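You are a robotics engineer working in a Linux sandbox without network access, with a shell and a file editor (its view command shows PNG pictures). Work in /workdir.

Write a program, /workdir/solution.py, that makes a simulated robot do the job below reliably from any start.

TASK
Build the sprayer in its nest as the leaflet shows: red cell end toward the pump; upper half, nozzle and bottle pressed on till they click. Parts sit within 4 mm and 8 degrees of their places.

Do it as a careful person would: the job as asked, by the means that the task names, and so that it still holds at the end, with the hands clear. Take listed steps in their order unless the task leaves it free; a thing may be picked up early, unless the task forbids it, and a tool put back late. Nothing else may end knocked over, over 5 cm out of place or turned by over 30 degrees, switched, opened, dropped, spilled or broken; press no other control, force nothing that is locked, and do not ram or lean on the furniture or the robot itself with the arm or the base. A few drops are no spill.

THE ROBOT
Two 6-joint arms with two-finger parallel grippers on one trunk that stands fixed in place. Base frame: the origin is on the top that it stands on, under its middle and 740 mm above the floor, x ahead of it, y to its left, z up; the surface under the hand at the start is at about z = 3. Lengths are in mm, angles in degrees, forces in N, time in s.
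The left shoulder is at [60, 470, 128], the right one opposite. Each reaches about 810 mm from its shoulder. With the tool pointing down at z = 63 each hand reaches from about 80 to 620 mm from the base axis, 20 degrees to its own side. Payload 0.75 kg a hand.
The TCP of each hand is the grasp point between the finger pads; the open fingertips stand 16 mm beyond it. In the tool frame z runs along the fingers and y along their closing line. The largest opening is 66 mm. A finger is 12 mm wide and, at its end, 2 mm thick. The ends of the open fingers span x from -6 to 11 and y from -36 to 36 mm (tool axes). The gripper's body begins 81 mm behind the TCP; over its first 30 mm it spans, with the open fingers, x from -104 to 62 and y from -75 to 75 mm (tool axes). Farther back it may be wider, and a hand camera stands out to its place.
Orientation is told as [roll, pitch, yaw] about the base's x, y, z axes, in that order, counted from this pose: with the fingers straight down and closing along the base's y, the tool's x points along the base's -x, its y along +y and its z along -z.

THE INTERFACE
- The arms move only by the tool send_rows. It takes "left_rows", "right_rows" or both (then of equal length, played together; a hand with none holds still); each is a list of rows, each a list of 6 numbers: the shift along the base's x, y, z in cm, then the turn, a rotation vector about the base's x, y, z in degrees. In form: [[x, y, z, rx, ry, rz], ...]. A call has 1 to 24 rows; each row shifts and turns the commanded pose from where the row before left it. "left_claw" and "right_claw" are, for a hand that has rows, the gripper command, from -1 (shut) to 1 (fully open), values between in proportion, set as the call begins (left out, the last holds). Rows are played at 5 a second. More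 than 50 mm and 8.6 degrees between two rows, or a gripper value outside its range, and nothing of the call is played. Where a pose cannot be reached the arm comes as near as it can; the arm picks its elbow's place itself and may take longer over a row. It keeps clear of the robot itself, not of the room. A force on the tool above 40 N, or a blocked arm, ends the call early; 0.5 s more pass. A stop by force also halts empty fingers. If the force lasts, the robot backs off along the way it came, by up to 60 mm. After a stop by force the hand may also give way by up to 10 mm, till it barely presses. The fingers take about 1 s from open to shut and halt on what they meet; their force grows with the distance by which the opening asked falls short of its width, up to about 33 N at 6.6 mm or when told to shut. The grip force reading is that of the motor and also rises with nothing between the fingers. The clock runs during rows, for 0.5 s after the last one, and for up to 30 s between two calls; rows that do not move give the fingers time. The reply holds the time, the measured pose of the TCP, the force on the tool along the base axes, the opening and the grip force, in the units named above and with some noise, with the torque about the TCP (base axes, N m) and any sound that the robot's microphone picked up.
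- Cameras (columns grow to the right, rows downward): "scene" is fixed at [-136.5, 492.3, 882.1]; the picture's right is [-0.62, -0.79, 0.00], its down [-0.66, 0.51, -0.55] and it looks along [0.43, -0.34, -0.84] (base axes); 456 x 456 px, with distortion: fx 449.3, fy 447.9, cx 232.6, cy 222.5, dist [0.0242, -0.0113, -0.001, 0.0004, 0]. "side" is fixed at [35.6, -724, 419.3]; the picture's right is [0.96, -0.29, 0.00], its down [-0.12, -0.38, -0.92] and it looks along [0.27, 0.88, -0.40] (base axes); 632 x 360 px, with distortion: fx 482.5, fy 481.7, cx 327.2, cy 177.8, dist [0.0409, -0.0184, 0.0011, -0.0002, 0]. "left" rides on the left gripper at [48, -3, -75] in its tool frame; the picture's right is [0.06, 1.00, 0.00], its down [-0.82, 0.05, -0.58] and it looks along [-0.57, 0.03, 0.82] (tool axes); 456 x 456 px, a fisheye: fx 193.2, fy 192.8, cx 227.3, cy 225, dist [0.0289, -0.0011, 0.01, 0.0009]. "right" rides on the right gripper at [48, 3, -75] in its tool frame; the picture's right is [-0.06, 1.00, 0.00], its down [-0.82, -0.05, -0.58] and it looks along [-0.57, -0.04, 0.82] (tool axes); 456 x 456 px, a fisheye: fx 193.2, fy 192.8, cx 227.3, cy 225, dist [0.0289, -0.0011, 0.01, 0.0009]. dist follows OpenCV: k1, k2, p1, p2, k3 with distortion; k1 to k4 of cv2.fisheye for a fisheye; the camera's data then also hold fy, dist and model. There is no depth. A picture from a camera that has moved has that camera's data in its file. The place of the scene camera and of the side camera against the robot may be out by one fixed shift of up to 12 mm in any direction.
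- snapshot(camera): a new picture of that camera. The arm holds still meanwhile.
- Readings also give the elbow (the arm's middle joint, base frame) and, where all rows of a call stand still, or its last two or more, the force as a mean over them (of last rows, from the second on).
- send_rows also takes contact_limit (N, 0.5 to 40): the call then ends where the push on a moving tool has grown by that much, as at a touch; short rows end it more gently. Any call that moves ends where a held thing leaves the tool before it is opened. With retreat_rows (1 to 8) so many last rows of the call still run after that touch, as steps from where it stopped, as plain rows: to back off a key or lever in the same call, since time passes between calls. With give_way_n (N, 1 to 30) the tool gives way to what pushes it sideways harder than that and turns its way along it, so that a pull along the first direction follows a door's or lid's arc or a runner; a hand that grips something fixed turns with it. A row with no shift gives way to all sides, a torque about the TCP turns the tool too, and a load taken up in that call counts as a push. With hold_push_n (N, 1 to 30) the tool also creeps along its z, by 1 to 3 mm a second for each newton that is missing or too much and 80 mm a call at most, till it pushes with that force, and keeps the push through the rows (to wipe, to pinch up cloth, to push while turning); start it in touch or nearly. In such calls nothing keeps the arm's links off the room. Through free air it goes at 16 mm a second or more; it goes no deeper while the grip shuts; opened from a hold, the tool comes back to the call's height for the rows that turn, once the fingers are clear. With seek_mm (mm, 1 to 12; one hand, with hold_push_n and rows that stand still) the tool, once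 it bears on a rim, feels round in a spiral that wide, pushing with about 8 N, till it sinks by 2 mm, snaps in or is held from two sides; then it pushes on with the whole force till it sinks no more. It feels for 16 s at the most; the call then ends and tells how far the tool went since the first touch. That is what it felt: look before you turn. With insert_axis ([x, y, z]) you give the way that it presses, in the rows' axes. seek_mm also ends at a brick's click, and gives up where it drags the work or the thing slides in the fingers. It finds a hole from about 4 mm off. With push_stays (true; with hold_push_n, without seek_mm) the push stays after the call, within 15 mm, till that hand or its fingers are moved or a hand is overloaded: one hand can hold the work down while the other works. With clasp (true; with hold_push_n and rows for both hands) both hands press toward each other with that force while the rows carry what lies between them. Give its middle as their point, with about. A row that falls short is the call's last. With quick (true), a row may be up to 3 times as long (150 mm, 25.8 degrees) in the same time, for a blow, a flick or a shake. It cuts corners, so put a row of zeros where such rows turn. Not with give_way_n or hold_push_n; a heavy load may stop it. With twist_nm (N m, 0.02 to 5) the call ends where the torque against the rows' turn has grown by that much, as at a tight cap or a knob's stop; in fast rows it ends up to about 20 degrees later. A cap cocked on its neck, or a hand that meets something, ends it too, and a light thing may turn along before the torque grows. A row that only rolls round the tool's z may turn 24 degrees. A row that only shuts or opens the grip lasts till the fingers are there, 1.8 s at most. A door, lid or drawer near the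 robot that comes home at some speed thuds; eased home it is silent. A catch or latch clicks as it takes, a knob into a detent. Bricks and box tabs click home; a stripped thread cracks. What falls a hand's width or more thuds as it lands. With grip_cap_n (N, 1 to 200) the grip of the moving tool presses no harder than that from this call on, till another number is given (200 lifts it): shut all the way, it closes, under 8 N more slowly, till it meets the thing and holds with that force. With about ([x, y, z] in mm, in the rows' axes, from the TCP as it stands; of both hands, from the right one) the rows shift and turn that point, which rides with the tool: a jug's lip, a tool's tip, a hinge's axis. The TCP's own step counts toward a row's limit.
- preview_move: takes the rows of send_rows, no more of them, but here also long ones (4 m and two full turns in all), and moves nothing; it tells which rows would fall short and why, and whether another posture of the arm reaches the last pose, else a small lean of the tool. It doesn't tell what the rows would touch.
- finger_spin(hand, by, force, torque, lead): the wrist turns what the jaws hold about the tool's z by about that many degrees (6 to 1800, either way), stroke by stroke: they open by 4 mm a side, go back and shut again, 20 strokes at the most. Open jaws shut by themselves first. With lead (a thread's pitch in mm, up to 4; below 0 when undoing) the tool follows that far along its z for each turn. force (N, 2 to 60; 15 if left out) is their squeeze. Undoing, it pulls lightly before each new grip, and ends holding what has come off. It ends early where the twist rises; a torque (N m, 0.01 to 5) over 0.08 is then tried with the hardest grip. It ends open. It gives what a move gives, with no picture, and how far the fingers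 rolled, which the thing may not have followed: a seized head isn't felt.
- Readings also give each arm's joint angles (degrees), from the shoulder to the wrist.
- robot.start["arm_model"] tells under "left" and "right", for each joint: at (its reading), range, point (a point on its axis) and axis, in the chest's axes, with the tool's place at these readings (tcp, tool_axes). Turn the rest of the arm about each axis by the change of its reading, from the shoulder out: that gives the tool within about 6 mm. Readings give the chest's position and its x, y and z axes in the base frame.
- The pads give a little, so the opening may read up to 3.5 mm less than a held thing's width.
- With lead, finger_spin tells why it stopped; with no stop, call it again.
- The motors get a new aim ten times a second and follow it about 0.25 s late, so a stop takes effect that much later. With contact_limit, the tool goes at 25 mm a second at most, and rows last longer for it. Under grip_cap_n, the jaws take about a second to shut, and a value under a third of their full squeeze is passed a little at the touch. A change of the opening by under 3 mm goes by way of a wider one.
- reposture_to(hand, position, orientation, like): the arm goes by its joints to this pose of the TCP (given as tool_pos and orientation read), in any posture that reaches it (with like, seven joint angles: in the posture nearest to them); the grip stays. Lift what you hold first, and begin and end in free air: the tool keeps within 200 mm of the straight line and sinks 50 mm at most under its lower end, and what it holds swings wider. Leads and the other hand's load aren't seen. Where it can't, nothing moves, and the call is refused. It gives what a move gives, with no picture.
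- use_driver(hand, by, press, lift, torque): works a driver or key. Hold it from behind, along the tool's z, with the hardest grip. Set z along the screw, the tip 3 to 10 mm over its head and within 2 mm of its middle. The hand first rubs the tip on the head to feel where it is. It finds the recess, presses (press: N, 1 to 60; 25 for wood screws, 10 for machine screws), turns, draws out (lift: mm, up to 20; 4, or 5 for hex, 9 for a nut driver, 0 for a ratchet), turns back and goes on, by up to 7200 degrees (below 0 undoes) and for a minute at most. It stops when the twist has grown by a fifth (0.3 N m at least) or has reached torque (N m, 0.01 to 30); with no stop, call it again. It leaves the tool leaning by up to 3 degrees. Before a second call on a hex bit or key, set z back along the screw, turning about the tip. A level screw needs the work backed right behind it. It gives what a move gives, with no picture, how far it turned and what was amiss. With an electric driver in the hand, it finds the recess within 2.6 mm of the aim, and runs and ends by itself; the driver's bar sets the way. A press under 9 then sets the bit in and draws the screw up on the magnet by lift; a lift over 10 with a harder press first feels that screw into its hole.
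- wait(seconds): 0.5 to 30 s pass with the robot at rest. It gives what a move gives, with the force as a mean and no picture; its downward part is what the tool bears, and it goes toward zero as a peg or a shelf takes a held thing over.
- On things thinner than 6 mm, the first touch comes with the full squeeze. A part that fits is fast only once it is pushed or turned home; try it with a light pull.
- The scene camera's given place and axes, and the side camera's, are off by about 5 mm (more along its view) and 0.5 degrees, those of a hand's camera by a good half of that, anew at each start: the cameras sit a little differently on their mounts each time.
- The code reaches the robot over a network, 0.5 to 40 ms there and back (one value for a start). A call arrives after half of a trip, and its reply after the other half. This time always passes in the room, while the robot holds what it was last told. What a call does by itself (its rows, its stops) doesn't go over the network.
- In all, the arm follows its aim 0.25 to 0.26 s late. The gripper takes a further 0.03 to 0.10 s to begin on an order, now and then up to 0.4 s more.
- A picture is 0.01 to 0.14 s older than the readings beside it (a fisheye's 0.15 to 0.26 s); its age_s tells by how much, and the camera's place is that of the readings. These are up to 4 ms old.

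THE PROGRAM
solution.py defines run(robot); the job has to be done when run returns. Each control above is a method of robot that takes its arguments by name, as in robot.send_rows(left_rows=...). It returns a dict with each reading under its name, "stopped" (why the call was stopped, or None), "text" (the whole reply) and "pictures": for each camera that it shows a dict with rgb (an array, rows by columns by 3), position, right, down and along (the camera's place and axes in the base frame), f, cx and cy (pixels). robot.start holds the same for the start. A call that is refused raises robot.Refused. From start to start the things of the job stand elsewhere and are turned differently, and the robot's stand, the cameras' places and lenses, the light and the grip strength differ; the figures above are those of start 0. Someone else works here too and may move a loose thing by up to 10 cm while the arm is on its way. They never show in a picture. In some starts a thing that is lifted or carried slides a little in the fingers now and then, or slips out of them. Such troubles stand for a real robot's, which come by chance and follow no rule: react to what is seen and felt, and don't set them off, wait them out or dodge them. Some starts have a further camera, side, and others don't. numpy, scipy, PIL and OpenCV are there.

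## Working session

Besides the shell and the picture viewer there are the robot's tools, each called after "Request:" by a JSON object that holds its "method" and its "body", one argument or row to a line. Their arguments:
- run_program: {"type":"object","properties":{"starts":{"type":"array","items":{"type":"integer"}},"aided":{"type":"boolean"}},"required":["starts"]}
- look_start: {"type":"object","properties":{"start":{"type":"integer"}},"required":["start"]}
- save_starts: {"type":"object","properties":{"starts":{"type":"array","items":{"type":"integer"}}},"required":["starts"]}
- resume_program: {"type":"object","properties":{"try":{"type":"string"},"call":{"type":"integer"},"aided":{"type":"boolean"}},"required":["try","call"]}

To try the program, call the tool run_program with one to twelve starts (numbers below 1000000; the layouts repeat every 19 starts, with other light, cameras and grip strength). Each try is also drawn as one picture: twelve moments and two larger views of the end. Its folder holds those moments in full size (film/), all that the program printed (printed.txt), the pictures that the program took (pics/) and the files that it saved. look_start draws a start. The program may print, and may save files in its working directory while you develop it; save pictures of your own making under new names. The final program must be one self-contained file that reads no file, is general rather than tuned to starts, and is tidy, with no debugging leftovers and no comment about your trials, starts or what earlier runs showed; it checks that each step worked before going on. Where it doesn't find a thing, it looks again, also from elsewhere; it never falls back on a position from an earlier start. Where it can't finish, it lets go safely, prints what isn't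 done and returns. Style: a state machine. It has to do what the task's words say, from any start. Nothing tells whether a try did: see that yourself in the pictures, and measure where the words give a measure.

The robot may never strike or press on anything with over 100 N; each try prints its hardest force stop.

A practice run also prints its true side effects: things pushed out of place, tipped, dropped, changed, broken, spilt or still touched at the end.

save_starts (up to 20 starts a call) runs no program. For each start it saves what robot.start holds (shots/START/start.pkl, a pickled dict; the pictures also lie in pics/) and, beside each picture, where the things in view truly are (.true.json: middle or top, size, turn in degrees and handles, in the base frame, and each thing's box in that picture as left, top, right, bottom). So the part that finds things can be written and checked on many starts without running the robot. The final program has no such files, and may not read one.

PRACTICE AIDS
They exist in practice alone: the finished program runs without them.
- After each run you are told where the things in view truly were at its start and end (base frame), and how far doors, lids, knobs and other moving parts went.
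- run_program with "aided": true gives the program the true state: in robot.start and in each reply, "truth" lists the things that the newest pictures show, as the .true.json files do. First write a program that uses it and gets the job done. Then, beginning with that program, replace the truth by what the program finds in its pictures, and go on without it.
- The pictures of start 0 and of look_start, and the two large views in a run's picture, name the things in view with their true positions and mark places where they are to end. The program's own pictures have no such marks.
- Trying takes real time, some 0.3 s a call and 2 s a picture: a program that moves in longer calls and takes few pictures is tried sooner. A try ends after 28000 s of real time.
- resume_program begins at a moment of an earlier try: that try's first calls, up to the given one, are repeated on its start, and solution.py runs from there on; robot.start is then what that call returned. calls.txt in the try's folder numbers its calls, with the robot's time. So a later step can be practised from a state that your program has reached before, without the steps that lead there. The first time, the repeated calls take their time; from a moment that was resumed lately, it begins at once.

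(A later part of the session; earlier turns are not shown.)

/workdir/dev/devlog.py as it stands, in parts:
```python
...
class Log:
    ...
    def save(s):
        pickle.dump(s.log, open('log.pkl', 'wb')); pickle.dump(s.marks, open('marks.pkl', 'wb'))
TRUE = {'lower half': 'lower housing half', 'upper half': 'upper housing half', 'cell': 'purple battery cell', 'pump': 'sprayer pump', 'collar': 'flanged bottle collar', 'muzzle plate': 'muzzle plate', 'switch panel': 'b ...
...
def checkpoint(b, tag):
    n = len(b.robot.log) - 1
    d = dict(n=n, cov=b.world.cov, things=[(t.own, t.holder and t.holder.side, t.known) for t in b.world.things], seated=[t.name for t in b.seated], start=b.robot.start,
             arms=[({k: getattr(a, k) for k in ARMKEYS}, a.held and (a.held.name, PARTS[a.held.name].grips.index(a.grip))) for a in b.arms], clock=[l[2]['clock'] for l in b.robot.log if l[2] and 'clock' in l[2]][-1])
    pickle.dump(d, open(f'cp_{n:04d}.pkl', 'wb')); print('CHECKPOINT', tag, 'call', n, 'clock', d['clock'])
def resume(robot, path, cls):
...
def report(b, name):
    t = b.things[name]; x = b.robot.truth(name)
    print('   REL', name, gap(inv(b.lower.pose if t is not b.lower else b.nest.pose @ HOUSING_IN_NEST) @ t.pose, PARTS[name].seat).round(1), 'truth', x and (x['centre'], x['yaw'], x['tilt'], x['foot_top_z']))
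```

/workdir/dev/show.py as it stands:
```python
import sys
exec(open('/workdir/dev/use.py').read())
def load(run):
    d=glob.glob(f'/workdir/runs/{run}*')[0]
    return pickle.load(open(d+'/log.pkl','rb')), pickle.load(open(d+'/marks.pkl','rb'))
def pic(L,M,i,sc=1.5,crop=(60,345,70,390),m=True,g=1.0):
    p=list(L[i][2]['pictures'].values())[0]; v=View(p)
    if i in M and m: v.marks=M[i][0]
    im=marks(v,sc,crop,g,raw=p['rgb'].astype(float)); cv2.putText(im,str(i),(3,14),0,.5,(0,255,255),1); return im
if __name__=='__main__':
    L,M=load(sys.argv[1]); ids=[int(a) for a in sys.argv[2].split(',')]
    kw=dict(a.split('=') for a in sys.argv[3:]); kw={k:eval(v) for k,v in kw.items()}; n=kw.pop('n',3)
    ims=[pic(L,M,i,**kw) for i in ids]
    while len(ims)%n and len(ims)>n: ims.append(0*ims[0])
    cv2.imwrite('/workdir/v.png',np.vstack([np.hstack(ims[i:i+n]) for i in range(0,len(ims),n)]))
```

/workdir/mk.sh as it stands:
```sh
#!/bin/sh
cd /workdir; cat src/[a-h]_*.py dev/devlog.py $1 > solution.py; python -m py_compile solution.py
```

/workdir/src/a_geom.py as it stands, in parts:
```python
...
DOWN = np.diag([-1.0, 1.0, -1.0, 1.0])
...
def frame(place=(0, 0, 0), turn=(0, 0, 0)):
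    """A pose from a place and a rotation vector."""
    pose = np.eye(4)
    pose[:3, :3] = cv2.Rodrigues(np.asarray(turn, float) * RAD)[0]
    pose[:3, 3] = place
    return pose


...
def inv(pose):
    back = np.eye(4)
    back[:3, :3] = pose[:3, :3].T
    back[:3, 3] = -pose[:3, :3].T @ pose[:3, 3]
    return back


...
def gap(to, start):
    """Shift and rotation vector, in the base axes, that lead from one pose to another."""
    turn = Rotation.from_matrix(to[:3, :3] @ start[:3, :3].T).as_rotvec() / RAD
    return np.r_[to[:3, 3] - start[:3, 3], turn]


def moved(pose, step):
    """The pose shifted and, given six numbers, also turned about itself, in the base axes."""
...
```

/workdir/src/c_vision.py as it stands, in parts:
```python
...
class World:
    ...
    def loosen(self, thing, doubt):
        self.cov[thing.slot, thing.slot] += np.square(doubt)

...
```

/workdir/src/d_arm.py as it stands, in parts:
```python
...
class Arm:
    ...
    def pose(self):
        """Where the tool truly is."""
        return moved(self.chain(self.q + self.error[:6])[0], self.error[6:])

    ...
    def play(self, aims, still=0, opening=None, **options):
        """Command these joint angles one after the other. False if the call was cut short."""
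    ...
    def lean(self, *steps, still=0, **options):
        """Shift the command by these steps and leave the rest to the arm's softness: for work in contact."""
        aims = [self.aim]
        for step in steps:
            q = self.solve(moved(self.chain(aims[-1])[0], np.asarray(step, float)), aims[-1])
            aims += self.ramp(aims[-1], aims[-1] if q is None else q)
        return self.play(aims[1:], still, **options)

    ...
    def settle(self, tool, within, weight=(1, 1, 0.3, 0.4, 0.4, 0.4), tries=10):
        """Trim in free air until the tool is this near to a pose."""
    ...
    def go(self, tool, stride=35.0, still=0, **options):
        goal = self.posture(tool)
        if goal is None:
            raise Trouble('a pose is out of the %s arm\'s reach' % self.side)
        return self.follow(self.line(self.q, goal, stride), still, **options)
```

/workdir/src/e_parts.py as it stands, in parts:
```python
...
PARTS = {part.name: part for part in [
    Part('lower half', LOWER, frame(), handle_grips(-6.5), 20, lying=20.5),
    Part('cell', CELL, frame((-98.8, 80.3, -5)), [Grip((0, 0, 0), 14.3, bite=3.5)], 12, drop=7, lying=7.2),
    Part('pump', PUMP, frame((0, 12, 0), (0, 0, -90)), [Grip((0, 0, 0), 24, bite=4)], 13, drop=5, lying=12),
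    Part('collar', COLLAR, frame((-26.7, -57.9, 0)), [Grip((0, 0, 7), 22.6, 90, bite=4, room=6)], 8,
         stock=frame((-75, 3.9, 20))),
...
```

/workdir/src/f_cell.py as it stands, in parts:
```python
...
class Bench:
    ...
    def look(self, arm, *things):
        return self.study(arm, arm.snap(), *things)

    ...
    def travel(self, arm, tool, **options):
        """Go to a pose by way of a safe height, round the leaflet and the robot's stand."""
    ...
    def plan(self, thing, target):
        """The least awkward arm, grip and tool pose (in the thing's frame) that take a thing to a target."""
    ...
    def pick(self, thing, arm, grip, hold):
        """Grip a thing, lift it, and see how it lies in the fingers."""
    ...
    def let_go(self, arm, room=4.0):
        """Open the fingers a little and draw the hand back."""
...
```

View /workdir/v.png

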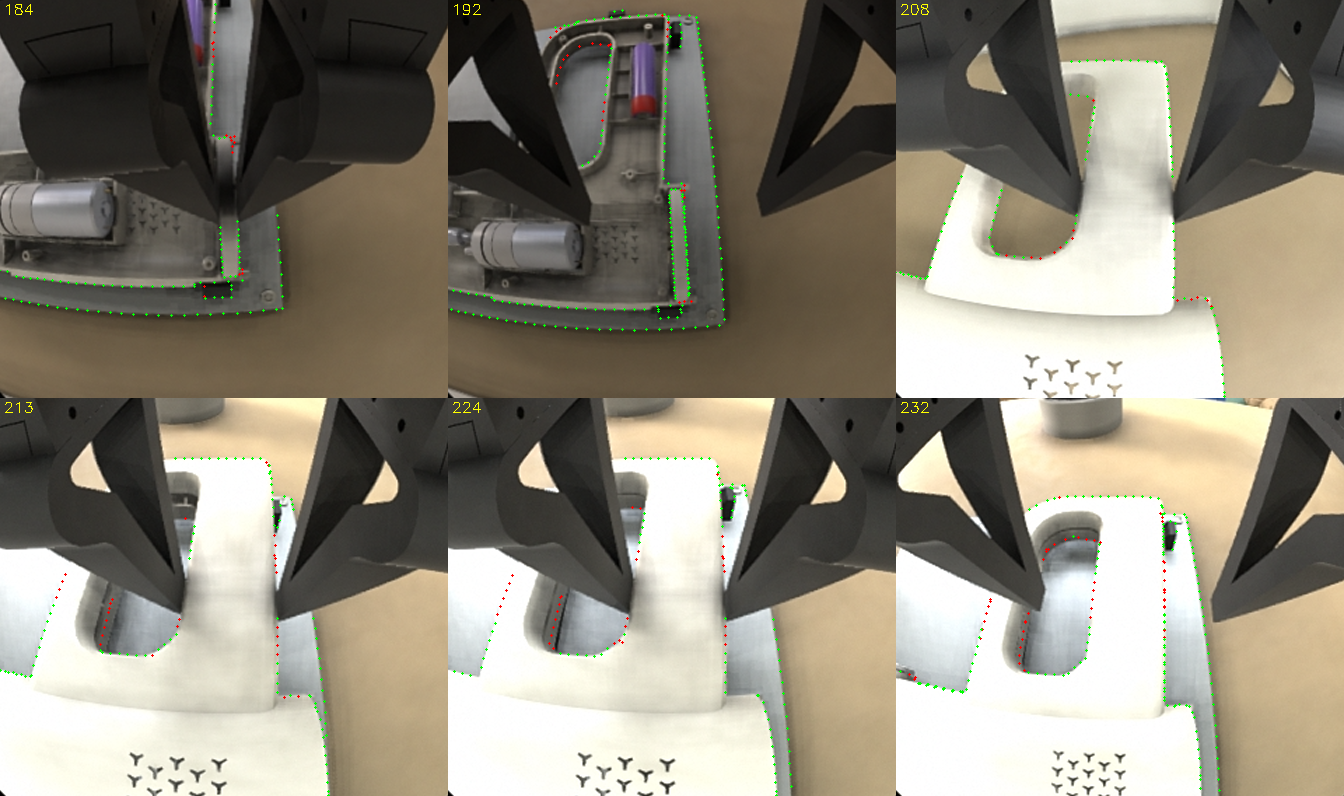

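```bash
cd /workdir; cat > exp7.py <<'EOF'
def extra(arm): return [l for l in arm.reply['text'].split('\n') if not l.startswith(('left_', 'right_', 'chest', 'clock', 'left j', 'right j'))]
def run(robot):
    robot = Log(robot)
    try:
        b = resume(robot, '/workdir/runs/015_start1/cp_0232.pkl', Bench); arm = b.arms[0]; t = b.things['upper half']
        for pt in [(-5, 10, 18.9), (-100, 75, 12.6), (0, -70, 18.9)]:
            tool = lambda up: moved(b.lower.pose @ frame(pt) @ DOWN @ frame((-3, 0, -15.4)), (0, 0, up))
            b.travel(arm, tool(20), opening=0); arm.play([], 4); b.look(arm, t); report(b, 'upper half')
            arm.go(tool(4), 5, still=2); print(gap(tool(0), arm.pose()), arm.force)
            for i in range(14):
                ok = arm.lean((0, 0, -2.5), still=2); print('press', gap(tool(0), arm.pose()), arm.force, extra(arm), arm.reply['stopped'])
                if not ok or arm.force[2] > 33: break
            arm.go(tool(20), 5, still=2, learn=0); b.look(arm, t); report(b, 'upper half'); checkpoint(b, 'pressed')
    finally:
        robot.save()
EOF
./mk.sh exp7.py
```

```text
(no output)
```

Request:
{"method": "resume_program", "body": {
  "try": "015_start1",
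  "call": 232,
  "aided": true
}}

```text
start 1: the program crashed; ended at 339 s after 35 calls; force stops 0; side effects: none; picture: runs/016_start1/film.png
truly, at the start (base frame, mm): lower housing half middle [142.0, 186.0, 8.0], turned -64.0 degrees; sprayer pump middle [96.0, -175.0, 12.0], turned 114.0 degrees; purple battery cell middle [303.0, -473.0, 7.0], turned -128.0 degrees; flanged bottle collar middle [230.0, -261.0, 20.0], turned -90.0 degrees; black-keyed switch panel middle [395.0, -224.0, 23.0], turned 0.0 degrees; muzzle plate middle [395.0, -301.0, 23.0], turned 0.0 degrees; upper housing half middle [470.0, 399.0, 10.0], turned 76.0 degrees; spray nozzle middle [334.0, -327.0, 15.0], turned 0.0 degrees; sprayer bottle middle [239.0, -322.0, 24.0], turned -90.0 degrees; sprayer leaflet middle [560.0, -90.0, 133.0], turned -92.0 degrees
truly, at the end (base frame, mm): lower housing half middle [285.0, -21.0, 18.0], turned -90.0 degrees; sprayer pump middle [344.0, -24.0, 28.0], turned -90.0 degrees; purple battery cell middle [246.0, 59.0, 23.0], turned -90.0 degrees; flanged bottle collar middle [317.0, -79.0, 28.0], turned -90.0 degrees; black-keyed switch panel middle [345.0, 73.0, 28.0], turned 0.0 degrees; muzzle plate middle [344.0, -120.0, 28.0], turned 0.0 degrees; upper housing half middle [285.0, -21.0, 38.0], turned -90.0 degrees; spray nozzle middle [334.0, -327.0, 15.0], turned 0.0 degrees; sprayer bottle middle [239.0, -322.0, 24.0], turned -90.0 degrees; sprayer leaflet middle [560.0, -90.0, 133.0], turned -92.0 degrees
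ess [-2.76  3.86 -0.25  1.88  1.31 -0.11] [-5.3  8.2 10.4] [] None
press [-2.75  3.75 -0.26  1.97  1.41 -0.01] [-0.1 -0.4 17.7] [] None
press [-2.65  3.75 -0.37  2.07  1.42  0.09] [ 0.2  1.2 19.2] [] None
press [-2.65  3.75 -0.38  2.17  1.52  0.19] [-1.6  3.7 22.1] [] None
press [-2.65  3.85 -0.39  2.27  1.52  0.19] [-6.9  9.2 22.8] [] None
press [-2.75  3.85 -0.39  2.27  1.53  0.29] [-4.8  8.  25.6] [] None
press [-2.64  3.84 -0.41  2.47  1.63  0.29] [-3.8  7.4 28.6] [] None
press [-2.74  3.73 -0.34  2.66  1.73  0.39] [-4.3  8.6 31.8] [] None
press [-2.74  3.83 -0.36  2.86  1.74  0.49] [-6.  10.1 34.3] [] None
   look 252 l nest 1.00/30 tray 1.00/9 lower half 0.69/67 upper half 0.83/107
   REL upper half [-0.1 -1.3  1.3 -0.2  0.2  0.1] truth ([285.0, -21.0, 38.0], -90.0, 0, [28.0, 48.0])
CHECKPOINT pressed call 252 clock 320.1
   look 255 l nest 0.97/71 tray 0.00/8 lower half 0.54/50 upper half 0.90/83
   REL upper half [-0.1 -1.4  1.2 -0.2  0.1  0.1] truth ([285.0, -21.0, 38.0], -90.0, 0, [28.0, 48.0])
[ 0.38  1.63 -4.63  0.53  0.3   0.09] [ 1.  -1.8  3.3]
press [ 1.08  1.62 -2.44  0.62  0.4   0.09] [ 1.  -1.5  3.1] [] None
press [ 0.88  2.02 -1.14  0.62  0.4   0.09] [ 1.9 -2.   7.4] [] None
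press [ 0.87  2.02 -1.04  0.72  0.41  0.09] [ 0.4 -0.9 14.1] [] None
press [ 0.88  2.01 -1.05  0.82  0.51  0.09] [ 0.1  0.9 17.1] [] None
press [ 0.87  2.01 -1.07  1.02  0.51  0.09] [-1.4  4.1 18.9] [] None
press [ 0.87  2.01 -1.08  1.11  0.61  0.08] [-2.   5.3 21.5] [] None
press [ 0.87  2.   -0.99  1.21  0.62  0.08] [-3.2  7.2 27.5] [] None
press [ 0.87  2.   -1.    1.31  0.72  0.18] [-3.5  8.8 30. ] [] None
press [ 0.87  2.   -0.91  1.41  0.73  0.28] [-4.  10.8 33.5] [] None
   look 267 l nest 0.96/68 lower half 0.71/51 upper half 0.91/76
   REL upper half [-0.1 -1.4  1.2 -0.2  0.1  0.1] truth ([285.0, -21.0, 38.0], -90.0, 0, [28.0, 48.0])
CHECKPOINT pressed call 267 clock 339.1
Traceback (most recent call last):
  File "solution.py", line 873, in run
    b.travel(arm, tool(20), opening=0); arm.play([], 4); b.look(arm, t); report(b, 'upper half')
    ~~~~~~~~^^^^^^^^^^^^^^^^^^^^^^^^^^
  File "solution.py", line 715, in travel
    raise Trouble('a pose is out of the %s arm\'s reach' % arm.side)
<run_path>.Trouble: a pose is out of the left arm's reach
```

```bash
cd /workdir; cat runs/016_start1/printed.txt | cut -c1-220
```

```text
   look 236 l nest 0.95/38 tray 1.00/11 lower half 0.76/66 upper half 0.93/123
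   REL upper half [-0.1 -1.3  1.4 -0.1  0.2  0.1] truth ([284.0, -21.0, 39.0], -90.0, 0, [29.0, 49.0])
[-2.05  3.53 -2.42  1.78  1.3  -0.21] [-2.   3.7  1.3]
press [-2.55  3.84 -0.76  1.98  1.41 -0.21] [ 1.7 -3.7  4.7] [] None
press [-2.66  3.75 -0.34  1.88  1.31 -0.11] [-3.4  6.9  3. ] ['heard: snap'] None
press [-2.66  3.65 -0.34  1.88  1.31 -0.11] [-2.7  4.6  8. ] [] None
press [-2.76  3.76 -0.35  1.88  1.31 -0.11] [-6.6 10.6  8.5] [] None
press [-2.76  3.86 -0.25  1.88  1.31 -0.11] [-5.3  8.2 10.4] [] None
press [-2.75  3.75 -0.26  1.97  1.41 -0.01] [-0.1 -0.4 17.7] [] None
press [-2.65  3.75 -0.37  2.07  1.42  0.09] [ 0.2  1.2 19.2] [] None
press [-2.65  3.75 -0.38  2.17  1.52  0.19] [-1.6  3.7 22.1] [] None
press [-2.65  3.85 -0.39  2.27  1.52  0.19] [-6.9  9.2 22.8] [] None
press [-2.75  3.85 -0.39  2.27  1.53  0.29] [-4.8  8.  25.6] [] None
press [-2.64  3.84 -0.41  2.47  1.63  0.29] [-3.8  7.4 28.6] [] None
press [-2.74  3.73 -0.34  2.66  1.73  0.39] [-4.3  8.6 31.8] [] None
press [-2.74  3.83 -0.36  2.86  1.74  0.49] [-6.  10.1 34.3] [] None
   look 252 l nest 1.00/30 tray 1.00/9 lower half 0.69/67 upper half 0.83/107
   REL upper half [-0.1 -1.3  1.3 -0.2  0.2  0.1] truth ([285.0, -21.0, 38.0], -90.0, 0, [28.0, 48.0])
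CHECKPOINT pressed call 252 clock 320.1
   look 255 l nest 0.97/71 tray 0.00/8 lower half 0.54/50 upper half 0.90/83
   REL upper half [-0.1 -1.4  1.2 -0.2  0.1  0.1] truth ([285.0, -21.0, 38.0], -90.0, 0, [28.0, 48.0])
[ 0.38  1.63 -4.63  0.53  0.3   0.09] [ 1.  -1.8  3.3]
press [ 1.08  1.62 -2.44  0.62  0.4   0.09] [ 1.  -1.5  3.1] [] None
press [ 0.88  2.02 -1.14  0.62  0.4   0.09] [ 1.9 -2.   7.4] [] None
press [ 0.87  2.02 -1.04  0.72  0.41  0.09] [ 0.4 -0.9 14.1] [] None
press [ 0.88  2.01 -1.05  0.82  0.51  0.09] [ 0.1  0.9 17.1] [] None
press [ 0.87  2.01 -1.07  1.02  0.51  0.09] [-1.4  4.1 18.9] [] None
press [ 0.87  2.01 -1.08  1.11  0.61  0.08] [-2.   5.3 21.5] [] None
press [ 0.87  2.   -0.99  1.21  0.62  0.08] [-3.2  7.2 27.5] [] None
press [ 0.87  2.   -1.    1.31  0.72  0.18] [-3.5  8.8 30. ] [] None
press [ 0.87  2.   -0.91  1.41  0.73  0.28] [-4.  10.8 33.5] [] None
   look 267 l nest 0.96/68 lower half 0.71/51 upper half 0.91/76
   REL upper half [-0.1 -1.4  1.2 -0.2  0.1  0.1] truth ([285.0, -21.0, 38.0], -90.0, 0, [28.0, 48.0])
CHECKPOINT pressed call 267 clock 339.1
Traceback (most recent call last):
  File "solution.py", line 873, in run
    b.travel(arm, tool(20), opening=0); arm.play([], 4); b.look(arm, t); report(b, 'upper half')
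    ~~~~~~~~^^^^^^^^^^^^^^^^^^^^^^^^^^
  File "solution.py", line 715, in travel
    raise Trouble('a pose is out of the %s arm\'s reach' % arm.side)
<run_path>.Trouble: a pose is out of the left arm's reach
```

```bash
cd /workdir; python - <<'EOF'
import pickle
L=pickle.load(open('runs/016_start1/log.pkl','rb'))
for l in L:
    if l[2] and 'snap' in l[2].get('text',''): print({k:v for k,v in l[2].items() if k not in('text','truth','pictures')})
EOF
cat > exp8.py <<'EOF'
def extra(arm): return [l for l in arm.reply['text'].split('\n') if not l.startswith(('left_', 'right_', 'chest', 'clock', 'left j', 'right j'))]
def run(robot):
    robot = Log(robot)
    try:
        b = resume(robot, '/workdir/runs/016_start1/cp_0267.pkl', Bench); w = b.world; up = b.things['upper half']
        w.loosen(b.lower, (1, 1, .1, .1, .1, .5))
        for name in ('nozzle', 'bottle'):
            t = b.things[name]; part = PARTS[name]
            goal = lambda back=0, z=0: moved(b.lower.pose @ frame(-part.entry * back) @ part.seat, (0, 0, z))
            arm, grip, hold = b.plan(t, goal()); print('==', name, arm.side, grip.point, hold[:3, :3].round(1).tolist())
            b.pick(t, arm, grip, hold); checkpoint(b, 'picked ' + name)
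            tool = lambda back=0, z=0: goal(back, z) @ inv(t.own)
            b.travel(arm, tool(part.free, 30)); w.loosen(t, (.5,) * 6); b.look(arm, t, up, b.things['muzzle plate'], b.things['collar'])
            arm.go(tool(part.free, 8), 10, still=2); b.look(arm, t, up); report(b, name)
            arm.settle(tool(part.free, 8), 0.7)
            arm.go(tool(part.free, 0), 4, still=2, learn=.3); b.look(arm, t, up); arm.settle(tool(part.free), 0.6, (1, 1, 1, .4, .4, .4)); report(b, name); checkpoint(b, 'before ' + name)
            for back in np.linspace(part.free, 0, int(part.free / 3) + 1)[1:]:
                arm.go(tool(back), 5, still=1, learn=0.3); print(back, gap(tool(back), arm.pose()), arm.force, extra(arm))
            b.look(arm, t, up); report(b, name)
            for i in range(6):
                arm.lean(part.entry * 2.5, still=2); print('press', gap(tool(0), arm.pose()), arm.force, extra(arm))
            b.look(arm, t, up); report(b, name)
            arm.go(arm.pose(), learn=0, still=1)
            b.let_go(arm); b.look(arm, t, up); report(b, name); checkpoint(b, name)
    finally:
        robot.save()
EOF
./mk.sh exp8.py
```

```text
{'stopped': None, 'clock': 304.9, 'left_tool_pos': [348.7, -7.2, 62.3], 'left_orientation': [0.3, -0.6, 1.8], 'left_wrist_force': [-3.4, 6.9, 3.0], 'left_mean force': [2.82, -4.92, 10.6], 'left_wrist_torque': [-0.18, -0.12, 0.03], 'left_opening': 0.0, 'left_finger_force': 18.1, 'left_joint angles': [59.1, 46.6, 0.0, 49.0, -0.6, 84.4, 60.9], 'left_elbow': [193.3, 249.5, 291.1], 'right_tool_pos': [266.8, -381.9, 173.1], 'right_orientation': [0.7, -2.8, -0.9], 'right_wrist_force': [0.0, -0.2, -0.5], 'right_mean force': [0.0, -0.09, 0.09], 'right_wrist_torque': [0.06, -0.04, -0.01], 'right_opening': 66.0, 'right_finger_force':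 0.1, 'right_joint angles': [23.6, -26.6, 0.0, 126.3, -0.6, 77.5, 24.5], 'right_elbow': [-13.2, -502.9, 424.2], "left joints allow a turn about the tool's z of": [230.0, -110.0], 'chest position': [0.0, 0.1, 127.9], 'chest axes': [[1.0, 0.0, 0.0], [0.0, 1.0, 0.0], [0.0, 0.0, 1.0]], 'heard': 'snap'}
```

Request:
{"method": "resume_program", "body": {
  "try": "016_start1",
  "call": 267,
  "aided": true
}}

```text
start 1: the program ran to its end; ended at 433 s after 85 calls; force stops 0; side effects: none; picture: runs/017_start1/film.png
truly, at the start (base frame, mm): lower housing half middle [142.0, 186.0, 8.0], turned -64.0 degrees; sprayer pump middle [96.0, -175.0, 12.0], turned 114.0 degrees; purple battery cell middle [303.0, -473.0, 7.0], turned -128.0 degrees; flanged bottle collar middle [230.0, -261.0, 20.0], turned -90.0 degrees; black-keyed switch panel middle [395.0, -224.0, 23.0], turned 0.0 degrees; muzzle plate middle [395.0, -301.0, 23.0], turned 0.0 degrees; upper housing half middle [470.0, 399.0, 10.0], turned 76.0 degrees; spray nozzle middle [334.0, -327.0, 15.0], turned 0.0 degrees; sprayer bottle middle [239.0, -322.0, 24.0], turned -90.0 degrees; sprayer leaflet middle [560.0, -90.0, 133.0], turned -92.0 degrees
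truly, at the end (base frame, mm): lower housing half middle [284.0, -20.0, 18.0], turned -89.0 degrees; flanged bottle collar middle [318.0, -77.0, 28.0], turned -89.0 degrees; black-keyed switch panel middle [342.0, 75.0, 28.0], turned 1.0 degrees; muzzle plate middle [345.0, -118.0, 28.0], turned 1.0 degrees; upper housing half middle [284.0, -20.0, 38.0], turned -89.0 degrees; spray nozzle middle [345.0, -128.0, 27.0], turned 1.0 degrees; sprayer bottle middle [272.0, -78.0, 27.0], turned -89.0 degrees; sprayer leaflet middle [560.0, -90.0, 133.0], turned -92.0 degrees
 bottle 1.00/60
   look 314 r nest 0.40/10 tray 1.00/96 bottle 1.00/67
   settle 0 [-0.4 -0.2 -1.8 -0.   0.6 -0.3]
   settle 2 [ 0.6  0.6 -0.   0.   0.   0.3]
   gripped bottle 34.7 [-0.6  0.7 -0.1 -0.   0.  -0.3] 22.8
   look 321 r nest 0.46/13 tray 1.00/87 bottle 0.96/70
   in hand [-0.5 -0.  -0.1 -0.3 -0.1  0.3] [0.11 0.09 0.24 1.93 0.37 0.14] 34.7
CHECKPOINT picked bottle call 321 clock 401.1
   look 323 r nest 0.95/59 lower half 0.49/59 bottle 0.95/60 upper half 0.84/57 collar 0.35/17
   look 325 r nest 0.96/54 lower half 0.53/45 bottle 0.95/60 upper half 0.80/54
   REL bottle [-23.1  -0.8   3.3  -0.1  -0.    0.2] truth ([247.0, -80.0, 30.0], -89.0, 90, [12.0, 49.0])
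   settle 2 [-0.1  0.1  0.2 -0.4  0.2  0.4]
   look 329 r nest 0.92/53 lower half 0.48/48 bottle 0.90/62 upper half 0.76/54
   settle 3 [-0.2 -0.2 -0.4 -0.5  0.1  0.1]
   REL bottle [-22.8   0.3   0.4   0.5  -0.1  -0.1] truth ([248.0, -78.0, 27.0], -89.0, 90, [9.0, 46.0])
CHECKPOINT before bottle call 332 clock 412.3
19.714285714285715 [ 2.19 -0.6   0.72 -0.21  0.02  0.14] [-3.3 -5.4 -0.3] []
16.42857142857143 [ 1.58  0.16  0.94 -0.12  0.02  0.24] [-3.  -5.7 -0.8] []
13.142857142857142 [ 2.37 -1.08 -0.05  0.27 -0.18 -0.57] [-3.2 -5.8  0.4] []
9.857142857142858 [ 1.55 -1.32 -0.22 -0.03  0.01 -0.47] [-2.9 -4.1  1.2] []
6.571428571428573 [ 1.03 -0.86 -0.2  -0.04  0.21 -0.37] [-3.2 -5.3  1.6] []
3.2857142857142847 [ 1.41 -0.91 -0.29 -0.14  0.   -0.47] [-3.4 -4.2  0.8] []
0.0 [ 0.8  -1.16 -0.17 -0.05 -0.1  -0.17] [-4.1 -4.7  0.8] []
   look 340 r nest 0.95/43 lower half 0.49/55 bottle 0.98/53 upper half 0.79/56
   REL bottle [-0.8  1.4  0.4  0.1  0.2  0.1] truth ([269.0, -77.0, 27.0], -89.0, 90, [9.0, 46.0])
press [-0.57 -1.21 -0.22  0.12 -0.29 -0.15] [-4.5 -4.9  1.7] []
press [-1.57 -1.7  -0.62  0.22 -0.29 -0.15] [-6.  -5.6  1.2] ['heard: snap']
press [-1.77 -2.1  -0.52  0.32 -0.39 -0.06] [-7.7 -6.5  3.2] []
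press [-1.87 -2.2  -0.43  0.32 -0.59 -0.06] [-8.3 -7.   2.2] []
press [-2.06 -2.5  -0.63  0.52 -0.79  0.04] [-10.8  -7.9   2.8] []
press [-2.06 -3.09 -0.13  0.62 -0.99  0.13] [-10.9 -10.2   5.3] []
   look 347 r nest 0.93/40 lower half 0.58/57 bottle 0.94/53 upper half 0.78/58
   REL bottle [ 1.9  2.9 -0.3 -0.7  0.9 -0.1] truth ([272.0, -76.0, 27.0], -89.0, 91, [8.0, 46.0])
   look 352 r nest 0.92/60 lower half 0.46/78 bottle 0.98/52 upper half 0.76/91
   REL bottle [ 1.8  0.6 -0.  -0.5 -0.3 -0.1] truth ([272.0, -78.0, 27.0], -89.0, 91, [6.0, 47.0])
CHECKPOINT bottle call 352 clock 433.3
```

```bash
cd /workdir; cat runs/017_start1/printed.txt | cut -c1-220 | head -40
```

```text
== nozzle right (0, -1, 0) [[-0.0, -1.0, 0.0], [-1.0, 0.0, 0.0], [0.0, 0.0, -1.0]]
   look 270 r nest 0.56/32 tray 1.00/23 lower half 0.06/16 nozzle 0.94/64
   look 272 r nest 0.60/25 tray 1.00/23 lower half 0.25/12 nozzle 0.95/76
   settle 2 [ 0.5 -0.   0.9 -0.2 -0.4  0.1]
   settle 2 [ 0.3  0.9  0.1  0.   0.3 -0.1]
   gripped nozzle 16.7 [-1.1  0.2 -0.4 -0.4 -0.   0.1] 22.8
   look 281 r nest 0.94/17 tray 1.00/21 lower half 0.10/20 nozzle 0.98/42
   in hand [-1.9  0.   0.3 -0.4  0.6 -0.1] [0.21 0.35 0.58 1.89 1.98 1.71] 16.7
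CHECKPOINT picked nozzle call 281 clock 358.1
   look 283 r nest 0.90/10 tray 1.00/57 nozzle 1.00/43 upper half 0.80/25
   look 285 r nest 0.78/9 tray 1.00/55 nozzle 0.91/43 upper half 0.93/14
   REL nozzle [ -1.3 -13.7   6.8  -0.8  -0.1   0.3] truth ([344.0, -140.0, 35.0], 0.0, 91, [26.0, 45.0])
   settle 1 [-0.4 -0.3  0.7  0.4  0.4 -0.1]
   look 288 r tray 1.00/53 nozzle 0.95/44 upper half 0.85/13
   settle 5 [-0.5 -0.1  0.5  0.3  0.6  0.2]
   REL nozzle [  0.7 -13.   -0.5  -0.3  -0.6  -0.2] truth ([346.0, -139.0, 28.0], -1.0, 92, [18.0, 38.0])
CHECKPOINT before nozzle call 293 clock 369.8
9.75 [ 0.94  0.31  1.27  0.18 -0.25 -0.18] [-5.  -5.4  0.3] []
6.5 [ 0.42  0.36  1.19  0.27 -0.26 -0.29] [-4.5 -6.4  0.7] []
3.25 [ 0.2   1.42  1.12  0.28 -0.06 -0.28] [-4.  -6.5  0.3] []
0.0 [-0.1   3.07  1.33  0.57 -0.37  0.3 ] [-6.6 -8.4  2. ] []
   look 298 r nest 0.92/12 tray 1.00/49 nozzle 0.98/43 upper half 0.60/15
   REL nozzle [ 0.1 -3.8 -1.2 -0.8  0.4  0.1] truth ([345.0, -129.0, 27.0], -1.0, 92, [18.0, 37.0])
press [-0.28  2.13  1.35  0.94 -0.43 -0.02] [-6.  -9.4  2.7] []
press [-0.49  0.43  1.25  1.14 -0.54  0.17] [-7.1 -9.2  3.1] []
press [-0.58  0.33  1.34  1.23 -0.75  0.16] [ -8.5 -14.2   3.7] []
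press [-0.79 -1.27  0.84  1.43 -0.85  0.05] [-10.1 -17.2   4.5] ['heard: pop']
press [-1.08 -1.38  1.04  1.83 -1.06 -0.25] [-11.4 -19.8   7.6] ['heard: snap']
press [-1.17 -1.58  1.03  2.22 -1.27 -0.46] [-14.7 -23.5  10.6] []
   look 305 r nest 0.80/10 nozzle 1.00/21 upper half 1.00/12
   REL nozzle [ 1.3  0.4 -1.  -2.2  1.4  0.5] truth ([346.0, -125.0, 28.0], -1.0, 91, [18.0, 37.0])
   look 310 r nest 0.94/47 tray 1.00/8 lower half 0.64/36 nozzle 0.89/46 upper half 0.74/94
   REL nozzle [ 0.9 -0.1 -2.3 -2.3  1.4  0.7] truth ([345.0, -126.0, 27.0], 1.0, 94, [17.0, 37.0])
CHECKPOINT nozzle call 310 clock 386.5
== bottle right (-5, 0, 0) [[-1.0, 0.0, 0.0], [0.0, 1.0, 0.0], [0.0, 0.0, -1.0]]
   look 312 r nest 0.40/15 tray 1.00/91 bottle 1.00/60
   look 314 r nest 0.40/10 tray 1.00/96 bottle 1.00/67
   settle 0 [-0.4 -0.2 -1.8 -0.   0.6 -0.3]
   settle 2 [ 0.6  0.6 -0.   0.   0.   0.3]
   gripped bottle 34.7 [-0.6  0.7 -0.1 -0.   0.  -0.3] 22.8
```

```bash
cd /workdir; python dev/show.py 017 288,298,305,310,340,352 sc=1.4 2>&1 | tail -1
```

```text
(no output)
```

View /workdir/v.png

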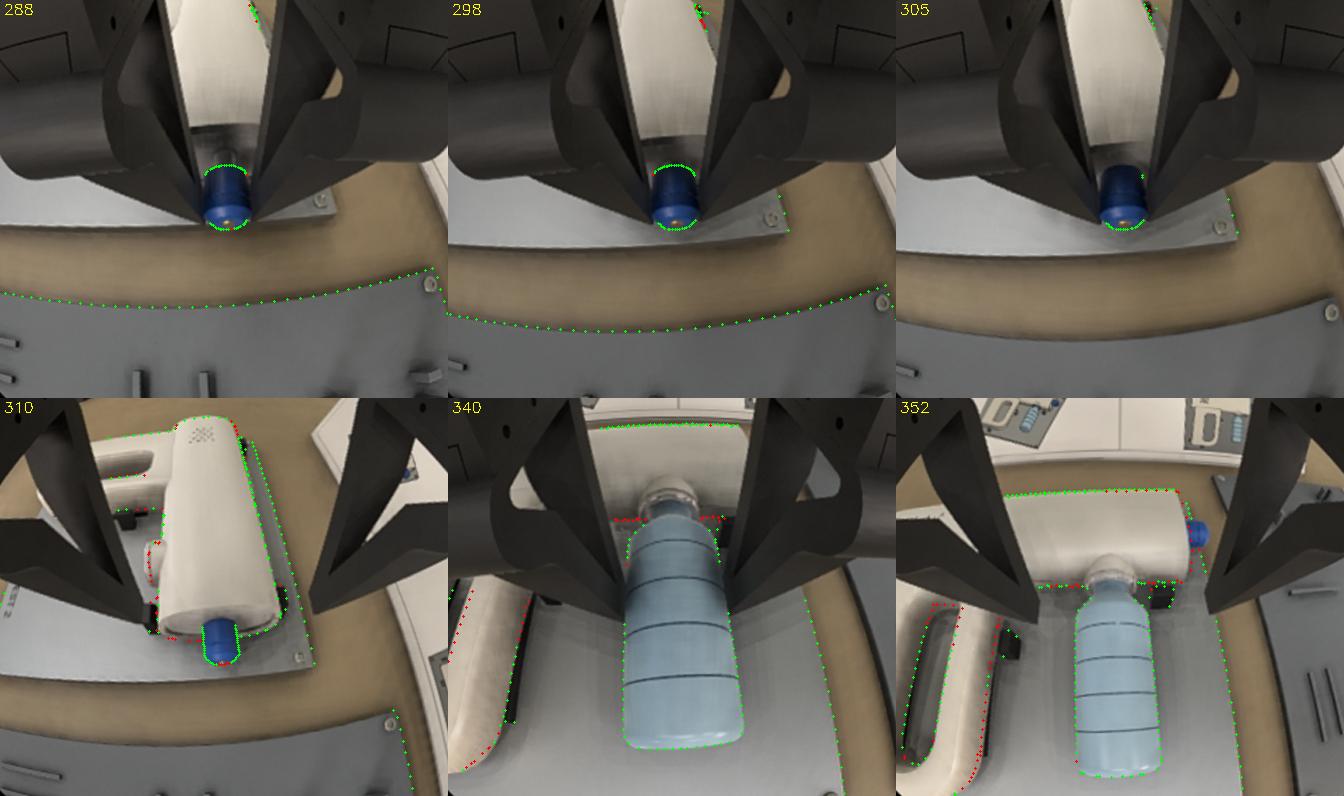

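View /workdir/runs/017_start1/film.png

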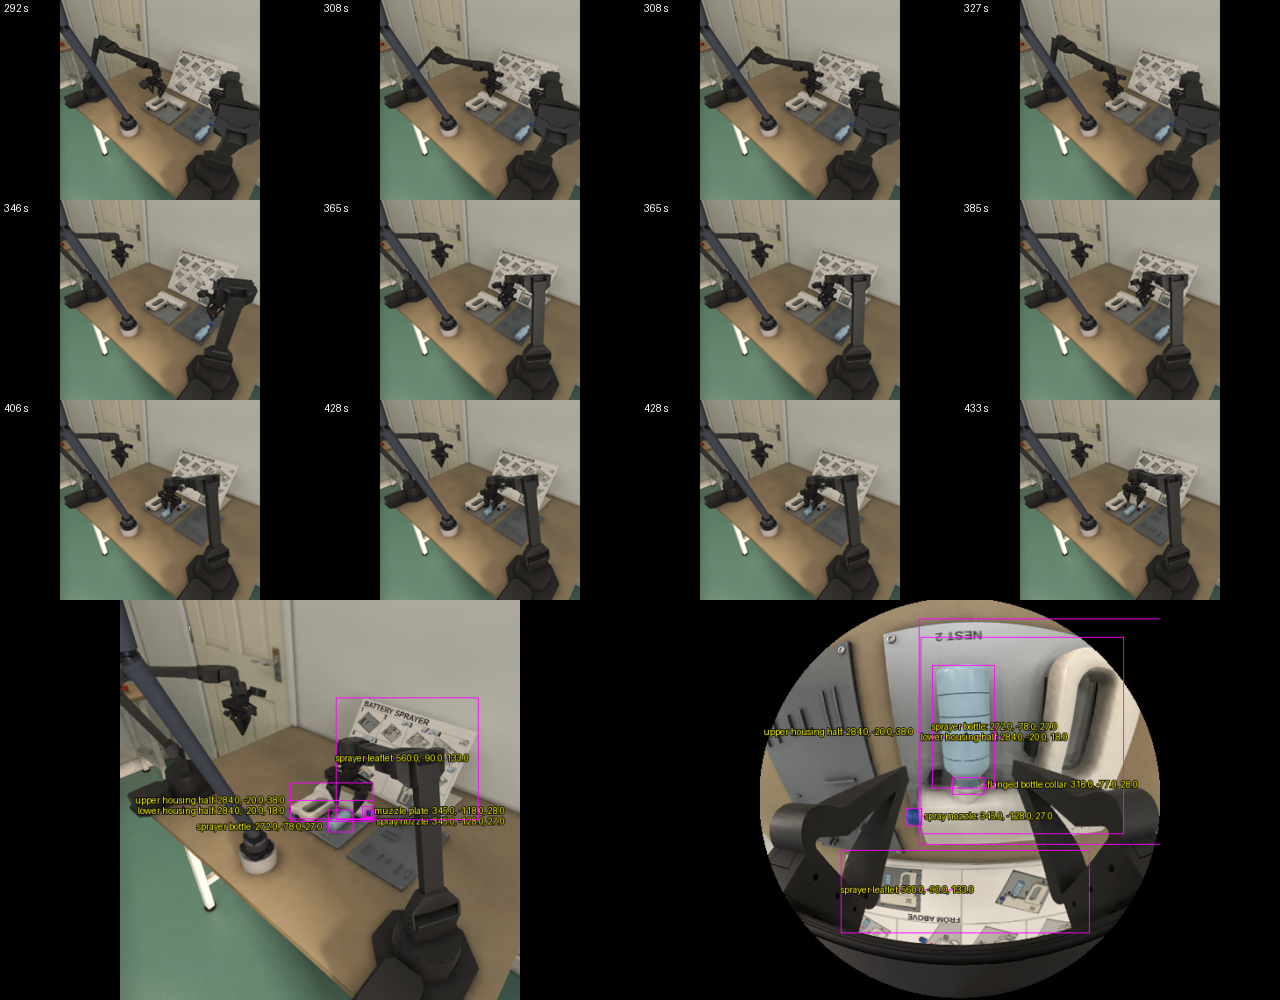

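```bash
cd /workdir; cat > exp9.py <<'EOF'
def tr(robot):
    T = robot.snapshot(camera='scene')['truth'] + robot.snapshot(camera='right')['truth']; T = {t['name']: t for t in T}
    return ' | '.join('%s %s %s %s %s' % (n[:6], T[TRUE[n]]['centre'], T[TRUE[n]]['yaw'], T[TRUE[n]]['tilt'], T[TRUE[n]]['foot_top_z']) for n in ('lower half', 'upper half', 'muzzle plate', 'nozzle') if TRUE[n] in T).replace('.0', '')
def run(robot):
    robot = Log(robot)
    try:
        b = resume(robot, '/workdir/runs/017_start1/cp_0293.pkl', Bench); w = b.world; up = b.things['upper half']; arm = b.arms[1]
        name = 'nozzle'; t = b.things[name]; part = PARTS[name]
        goal = lambda back=0, z=0: moved(b.lower.pose @ frame(-part.entry * back) @ part.seat, (0, 0, z))
        tool = lambda back=0, z=0: goal(back, z) @ inv(t.own)
        for back in (9, 6, 3):
            arm.go(tool(back), 5, still=1, learn=0.3); print(back, gap(tool(0), arm.pose()), arm.force, arm.reply.get('heard'))
        print(tr(robot))
        for i in range(14):
            arm.lean(part.entry * 1.5, still=3); print('press', gap(tool(0), arm.pose()), arm.reply['right_mean force'], arm.reply.get('heard'), tr(robot))
            if arm.reply.get('heard'): checkpoint(b, 'heard')
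        for i in range(14):
            arm.lean(part.entry * -3, still=3); print('pull', gap(tool(0), arm.pose()), arm.reply['right_mean force'], arm.reply.get('heard'), tr(robot))
    finally:
        robot.save()
EOF
./mk.sh exp9.py
```

```text
(no output)
```

Request:
{"method": "resume_program", "body": {
  "try": "017_start1",
  "call": 293,
  "aided": true
}}

```text
start 1: the program ran to its end; ended at 411 s after 89 calls; force stops 0; side effects: sg nozzle is still touched; picture: runs/018_start1/film.png
truly, at the start (base frame, mm): lower housing half middle [142.0, 186.0, 8.0], turned -64.0 degrees; sprayer pump middle [96.0, -175.0, 12.0], turned 114.0 degrees; purple battery cell middle [303.0, -473.0, 7.0], turned -128.0 degrees; flanged bottle collar middle [230.0, -261.0, 20.0], turned -90.0 degrees; black-keyed switch panel middle [395.0, -224.0, 23.0], turned 0.0 degrees; muzzle plate middle [395.0, -301.0, 23.0], turned 0.0 degrees; upper housing half middle [470.0, 399.0, 10.0], turned 76.0 degrees; spray nozzle middle [334.0, -327.0, 15.0], turned 0.0 degrees; sprayer bottle middle [239.0, -322.0, 24.0], turned -90.0 degrees; sprayer leaflet middle [560.0, -90.0, 133.0], turned -92.0 degrees
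truly, at the end (base frame, mm): lower housing half middle [283.0, -21.0, 18.0], turned -91.0 degrees; flanged bottle collar middle [316.0, -80.0, 28.0], turned -91.0 degrees; black-keyed switch panel middle [344.0, 72.0, 28.0], turned -1.0 degrees; muzzle plate middle [342.0, -121.0, 28.0], turned 0.0 degrees; upper housing half middle [284.0, -21.0, 38.0], turned -90.0 degrees; spray nozzle middle [345.0, -147.0, 23.0], turned -1.0 degrees; sprayer bottle middle [239.0, -322.0, 24.0], turned -90.0 degrees; sprayer leaflet middle [560.0, -90.0, 133.0], turned -92.0 degrees
muzzle [346, -115, 28] 1 89 [10, 46] | nozzle [346, -125, 28] 0 92 [18, 37]
pull [-0.93 -1.53  1.13  1.36 -0.49 -0.81] [-3.07, -6.87, 10.04] None lower  [284, -17, 18] -89 0 [8, 28] | upper  [283, -17, 38] -88 0 [28, 48] | muzzle [346, -115, 28] 1 89 [10, 46] | nozzle [346, -125, 28] 0 92 [18, 37]
pull [-0.84 -1.43  1.13  1.16 -0.39 -0.81] [-2.4, -5.35, 9.65] None lower  [284, -17, 18] -89 0 [8, 28] | upper  [284, -17, 38] -88 0 [28, 48] | muzzle [346, -115, 28] 1 89 [10, 46] | nozzle [346, -125, 27] 0 93 [18, 37]
pull [-0.55 -0.84  1.23  0.76 -0.19 -0.7 ] [0.07, -1.14, 7.63] None lower  [284, -17, 18] -89 0 [8, 28] | upper  [284, -17, 38] -89 0 [28, 48] | muzzle [346, -115, 28] 1 90 [10, 46] | nozzle [346, -125, 27] 0 93 [17, 37]
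pull [-0.37 -0.25  1.54  0.37  0.02 -0.59] [1.57, 1.89, 6.01] None lower  [284, -17, 18] -89 0 [8, 28] | upper  [284, -18, 38] -89 0 [28, 48] | muzzle [346, -116, 28] 2 91 [10, 46] | nozzle [346, -126, 27] 0 93 [17, 37]
pull [ 0.03  0.25  1.64  0.07  0.22 -0.48] [3.62, 5.27, 3.9] None lower  [284, -18, 18] -89 0 [8, 28] | upper  [284, -18, 38] -89 0 [28, 48] | muzzle [345, -116, 28] 1 91 [10, 45] | nozzle [345, -126, 27] 0 94 [17, 37]
pull [ 0.42  1.34  1.54 -0.13  0.22 -0.58] [4.13, 7.22, 3.37] None lower  [284, -19, 18] -89 0 [8, 28] | upper  [284, -19, 38] -89 0 [28, 48] | muzzle [345, -117, 28] 1 91 [10, 45] | nozzle [345, -128, 27] 0 94 [17, 37]
pull [ 0.92  3.92  1.83 -0.14  0.22 -0.58] [4.22, 7.16, 3.24] None lower  [284, -21, 18] -90 0 [8, 28] | upper  [284, -21, 38] -89 0 [28, 48] | muzzle [344, -120, 28] 1 91 [10, 45] | nozzle [344, -130, 27] 0 94 [17, 37]
pull [ 1.91  5.21  1.83 -0.24  0.32 -0.87] [4.76, 8.56, 2.4] None lower  [284, -21, 18] -90 0 [8, 28] | upper  [284, -21, 38] -90 0 [28, 48] | muzzle [343, -121, 28] 0 91 [10, 45] | nozzle [343, -131, 27] 0 94 [17, 37]
pull [ 2.7   6.    1.42 -0.44  0.32 -1.07] [4.89, 9.84, 2.02] None lower  [284, -21, 18] -91 0 [8, 28] | upper  [284, -21, 38] -90 0 [28, 48] | muzzle [342, -121, 28] 0 90 [10, 45] | nozzle [342, -132, 27] 0 94 [17, 37]
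pull [ 2.8  11.27  1.91 -0.35  0.21 -0.98] [2.95, 7.3, 2.23] None lower  [283, -21, 18] -91 0 [8, 28] | upper  [284, -21, 38] -90 0 [28, 48] | muzzle [342, -121, 28] 0 90 [10, 45] | nozzle [342, -137, 27] 0 94 [16, 37]
pull [-0.3  21.04  5.49  0.33 -0.3  -0.  ] [3.78, 4.36, -0.42] None lower  [283, -21, 18] -91 0 [8, 28] | upper  [284, -21, 38] -90 0 [28, 48] | muzzle [342, -121, 28] 0 90 [10, 45] | nozzle [345, -147, 23] -1 94 [13, 33]
```

```bash
cd /workdir; cat runs/018_start1/printed.txt | cut -c1-260 | head -22
```

```text
9 [ 0.73  9.86  1.12  0.18 -0.25 -0.19] [-3.3 -5.8  0.3] None
6 [ 0.21  6.36  1.32  0.27 -0.26 -0.19] [-5.2 -6.3  1.3] None
3 [ 0.1   4.57  1.03  0.38 -0.06 -0.18] [-4.5 -6.7  0.9] None
lower  [284, -18, 18] -89 0 [8, 28] | upper  [284, -18, 38] -89 0 [28, 48] | muzzle [345, -115, 28] 1 90 [11, 45] | nozzle [345, -131, 27] -1 92 [18, 37]
press [-0.2   3.37  1.24  0.38 -0.06 -0.29] [-6.89, -9.08, 3.0] None lower  [284, -17, 18] -89 0 [8, 28] | upper  [284, -17, 38] -89 0 [28, 48] | muzzle [345, -115, 28] 1 90 [10, 45] | nozzle [345, -130, 27] -1 92 [17, 37]
press [-0.1   2.57  1.23  0.48 -0.17 -0.19] [-6.88, -9.88, 1.98] None lower  [284, -17, 18] -89 0 [8, 28] | upper  [284, -17, 38] -89 0 [28, 48] | muzzle [345, -115, 28] 1 90 [10, 45] | nozzle [345, -129, 27] -1 92 [18, 37]
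press [-0.21  2.07  1.23  0.58 -0.17 -0.19] [-7.66, -10.52, 2.31] None lower  [284, -17, 18] -89 0 [8, 28] | upper  [284, -17, 38] -89 0 [28, 48] | muzzle [345, -115, 28] 1 90 [10, 45] | nozzle [345, -128, 27] -1 92 [18, 37]
press [-0.11  1.58  1.24  0.68 -0.17 -0.09] [-7.43, -10.87, 2.28] None lower  [284, -17, 18] -89 0 [8, 28] | upper  [284, -17, 38] -89 0 [28, 48] | muzzle [345, -115, 28] 1 90 [10, 45] | nozzle [345, -128, 27] -1 92 [18, 37]
press [-0.41  1.18  1.33  0.77 -0.28 -0.1 ] [-8.02, -11.81, 3.15] None lower  [284, -17, 18] -89 0 [8, 28] | upper  [284, -17, 38] -89 0 [28, 48] | muzzle [345, -115, 28] 1 90 [10, 45] | nozzle [345, -127, 27] -1 92 [18, 37]
press [-0.12 -1.13  0.64  0.87 -0.28 -0.2 ] [-8.59, -12.71, 4.11] pop lower  [284, -17, 18] -89 0 [8, 28] | upper  [284, -16, 38] -89 0 [28, 48] | muzzle [345, -115, 28] 1 88 [10, 46] | nozzle [345, -125, 28] -1 92 [18, 37]
CHECKPOINT heard call 316 clock 380.9
press [-0.22 -1.23  0.73  0.97 -0.38 -0.21] [-9.61, -14.54, 4.96] None lower  [284, -17, 18] -89 0 [8, 28] | upper  [284, -16, 38] -89 0 [28, 48] | muzzle [345, -115, 28] 1 88 [10, 46] | nozzle [345, -125, 28] -1 92 [18, 37]
press [-0.32 -1.22  0.73  1.07 -0.39 -0.21] [-9.89, -14.85, 5.22] None lower  [284, -17, 18] -89 0 [8, 28] | upper  [284, -16, 38] -89 0 [28, 48] | muzzle [345, -115, 28] 1 88 [10, 46] | nozzle [345, -125, 28] -1 92 [18, 37]
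press [-0.52 -1.32  0.83  1.27 -0.49 -0.31] [-10.91, -16.78, 6.22] snap lower  [284, -17, 18] -89 0 [8, 28] | upper  [284, -17, 38] -88 0 [28, 48] | muzzle [346, -115, 28] 1 89 [10, 46] | nozzle [346, -125, 28] 0 92 [18, 37]
CHECKPOINT heard call 325 clock 385.0
press [-0.61 -1.53  0.83  1.46 -0.69 -0.42] [-11.98, -19.07, 7.47] None lower  [284, -17, 18] -89 0 [8, 28] | upper  [284, -17, 38] -88 0 [28, 48] | muzzle [346, -115, 28] 1 89 [10, 46] | nozzle [346, -125, 28] 0 92 [18, 37]
press [-0.81 -1.63  1.02  1.66 -0.8  -0.52] [-13.51, -20.97, 8.83] None lower  [284, -17, 18] -89 0 [8, 28] | upper  [284, -16, 38] -88 0 [28, 48] | muzzle [346, -114, 28] 1 89 [10, 46] | nozzle [346, -125, 28] 0 92 [18, 37]
press [-0.91 -1.73  1.12  1.86 -0.9  -0.62] [-14.68, -23.52, 10.36] None lower  [284, -17, 18] -89 0 [8, 28] | upper  [284, -16, 38] -88 0 [28, 48] | muzzle [346, -114, 28] 1 89 [10, 46] | nozzle [346, -125, 28] 0 92 [18, 37]
press [-1.01 -1.73  1.02  2.06 -1.   -0.83] [-15.66, -25.64, 11.28] None lower  [284, -17, 18] -89 0 [8, 28] | upper  [284, -17, 38] -88 0 [28, 48] | muzzle [346, -115, 28] 1 89 [10, 46] | nozzle [346, -125, 28] 0 92 [18, 37]
press [-1.1  -1.73  1.02  2.26 -1.1  -0.93] [-17.45, -28.0, 12.73] None lower  [284, -17, 18] -89 0 [8, 28] | upper  [284, -16, 38] -88 0 [28, 48] | muzzle [346, -115, 28] 1 89 [10, 46] | nozzle [346, -125, 28] 0 91 [18, 37]
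pull [-1.1  -1.73  1.02  2.26 -1.1  -0.93] [-12.33, -20.96, 13.63] None lower  [284, -17, 18] -89 0 [8, 28] | upper  [284, -16, 38] -88 0 [28, 48] | muzzle [346, -115, 28] 1 89 [10, 46] | nozzle [346, -125, 28] 0 91 [18, 37]
pull [-1.11 -1.73  1.02  2.16 -1.   -0.93] [-7.98, -14.53, 13.15] None lower  [284, -17, 18] -89 0 [8, 28] | upper  [284, -17, 38] -88 0 [28, 48] | muzzle [346, -115, 28] 1 89 [10, 46] | nozzle [346, -125, 28] 0 92 [18, 37]
```

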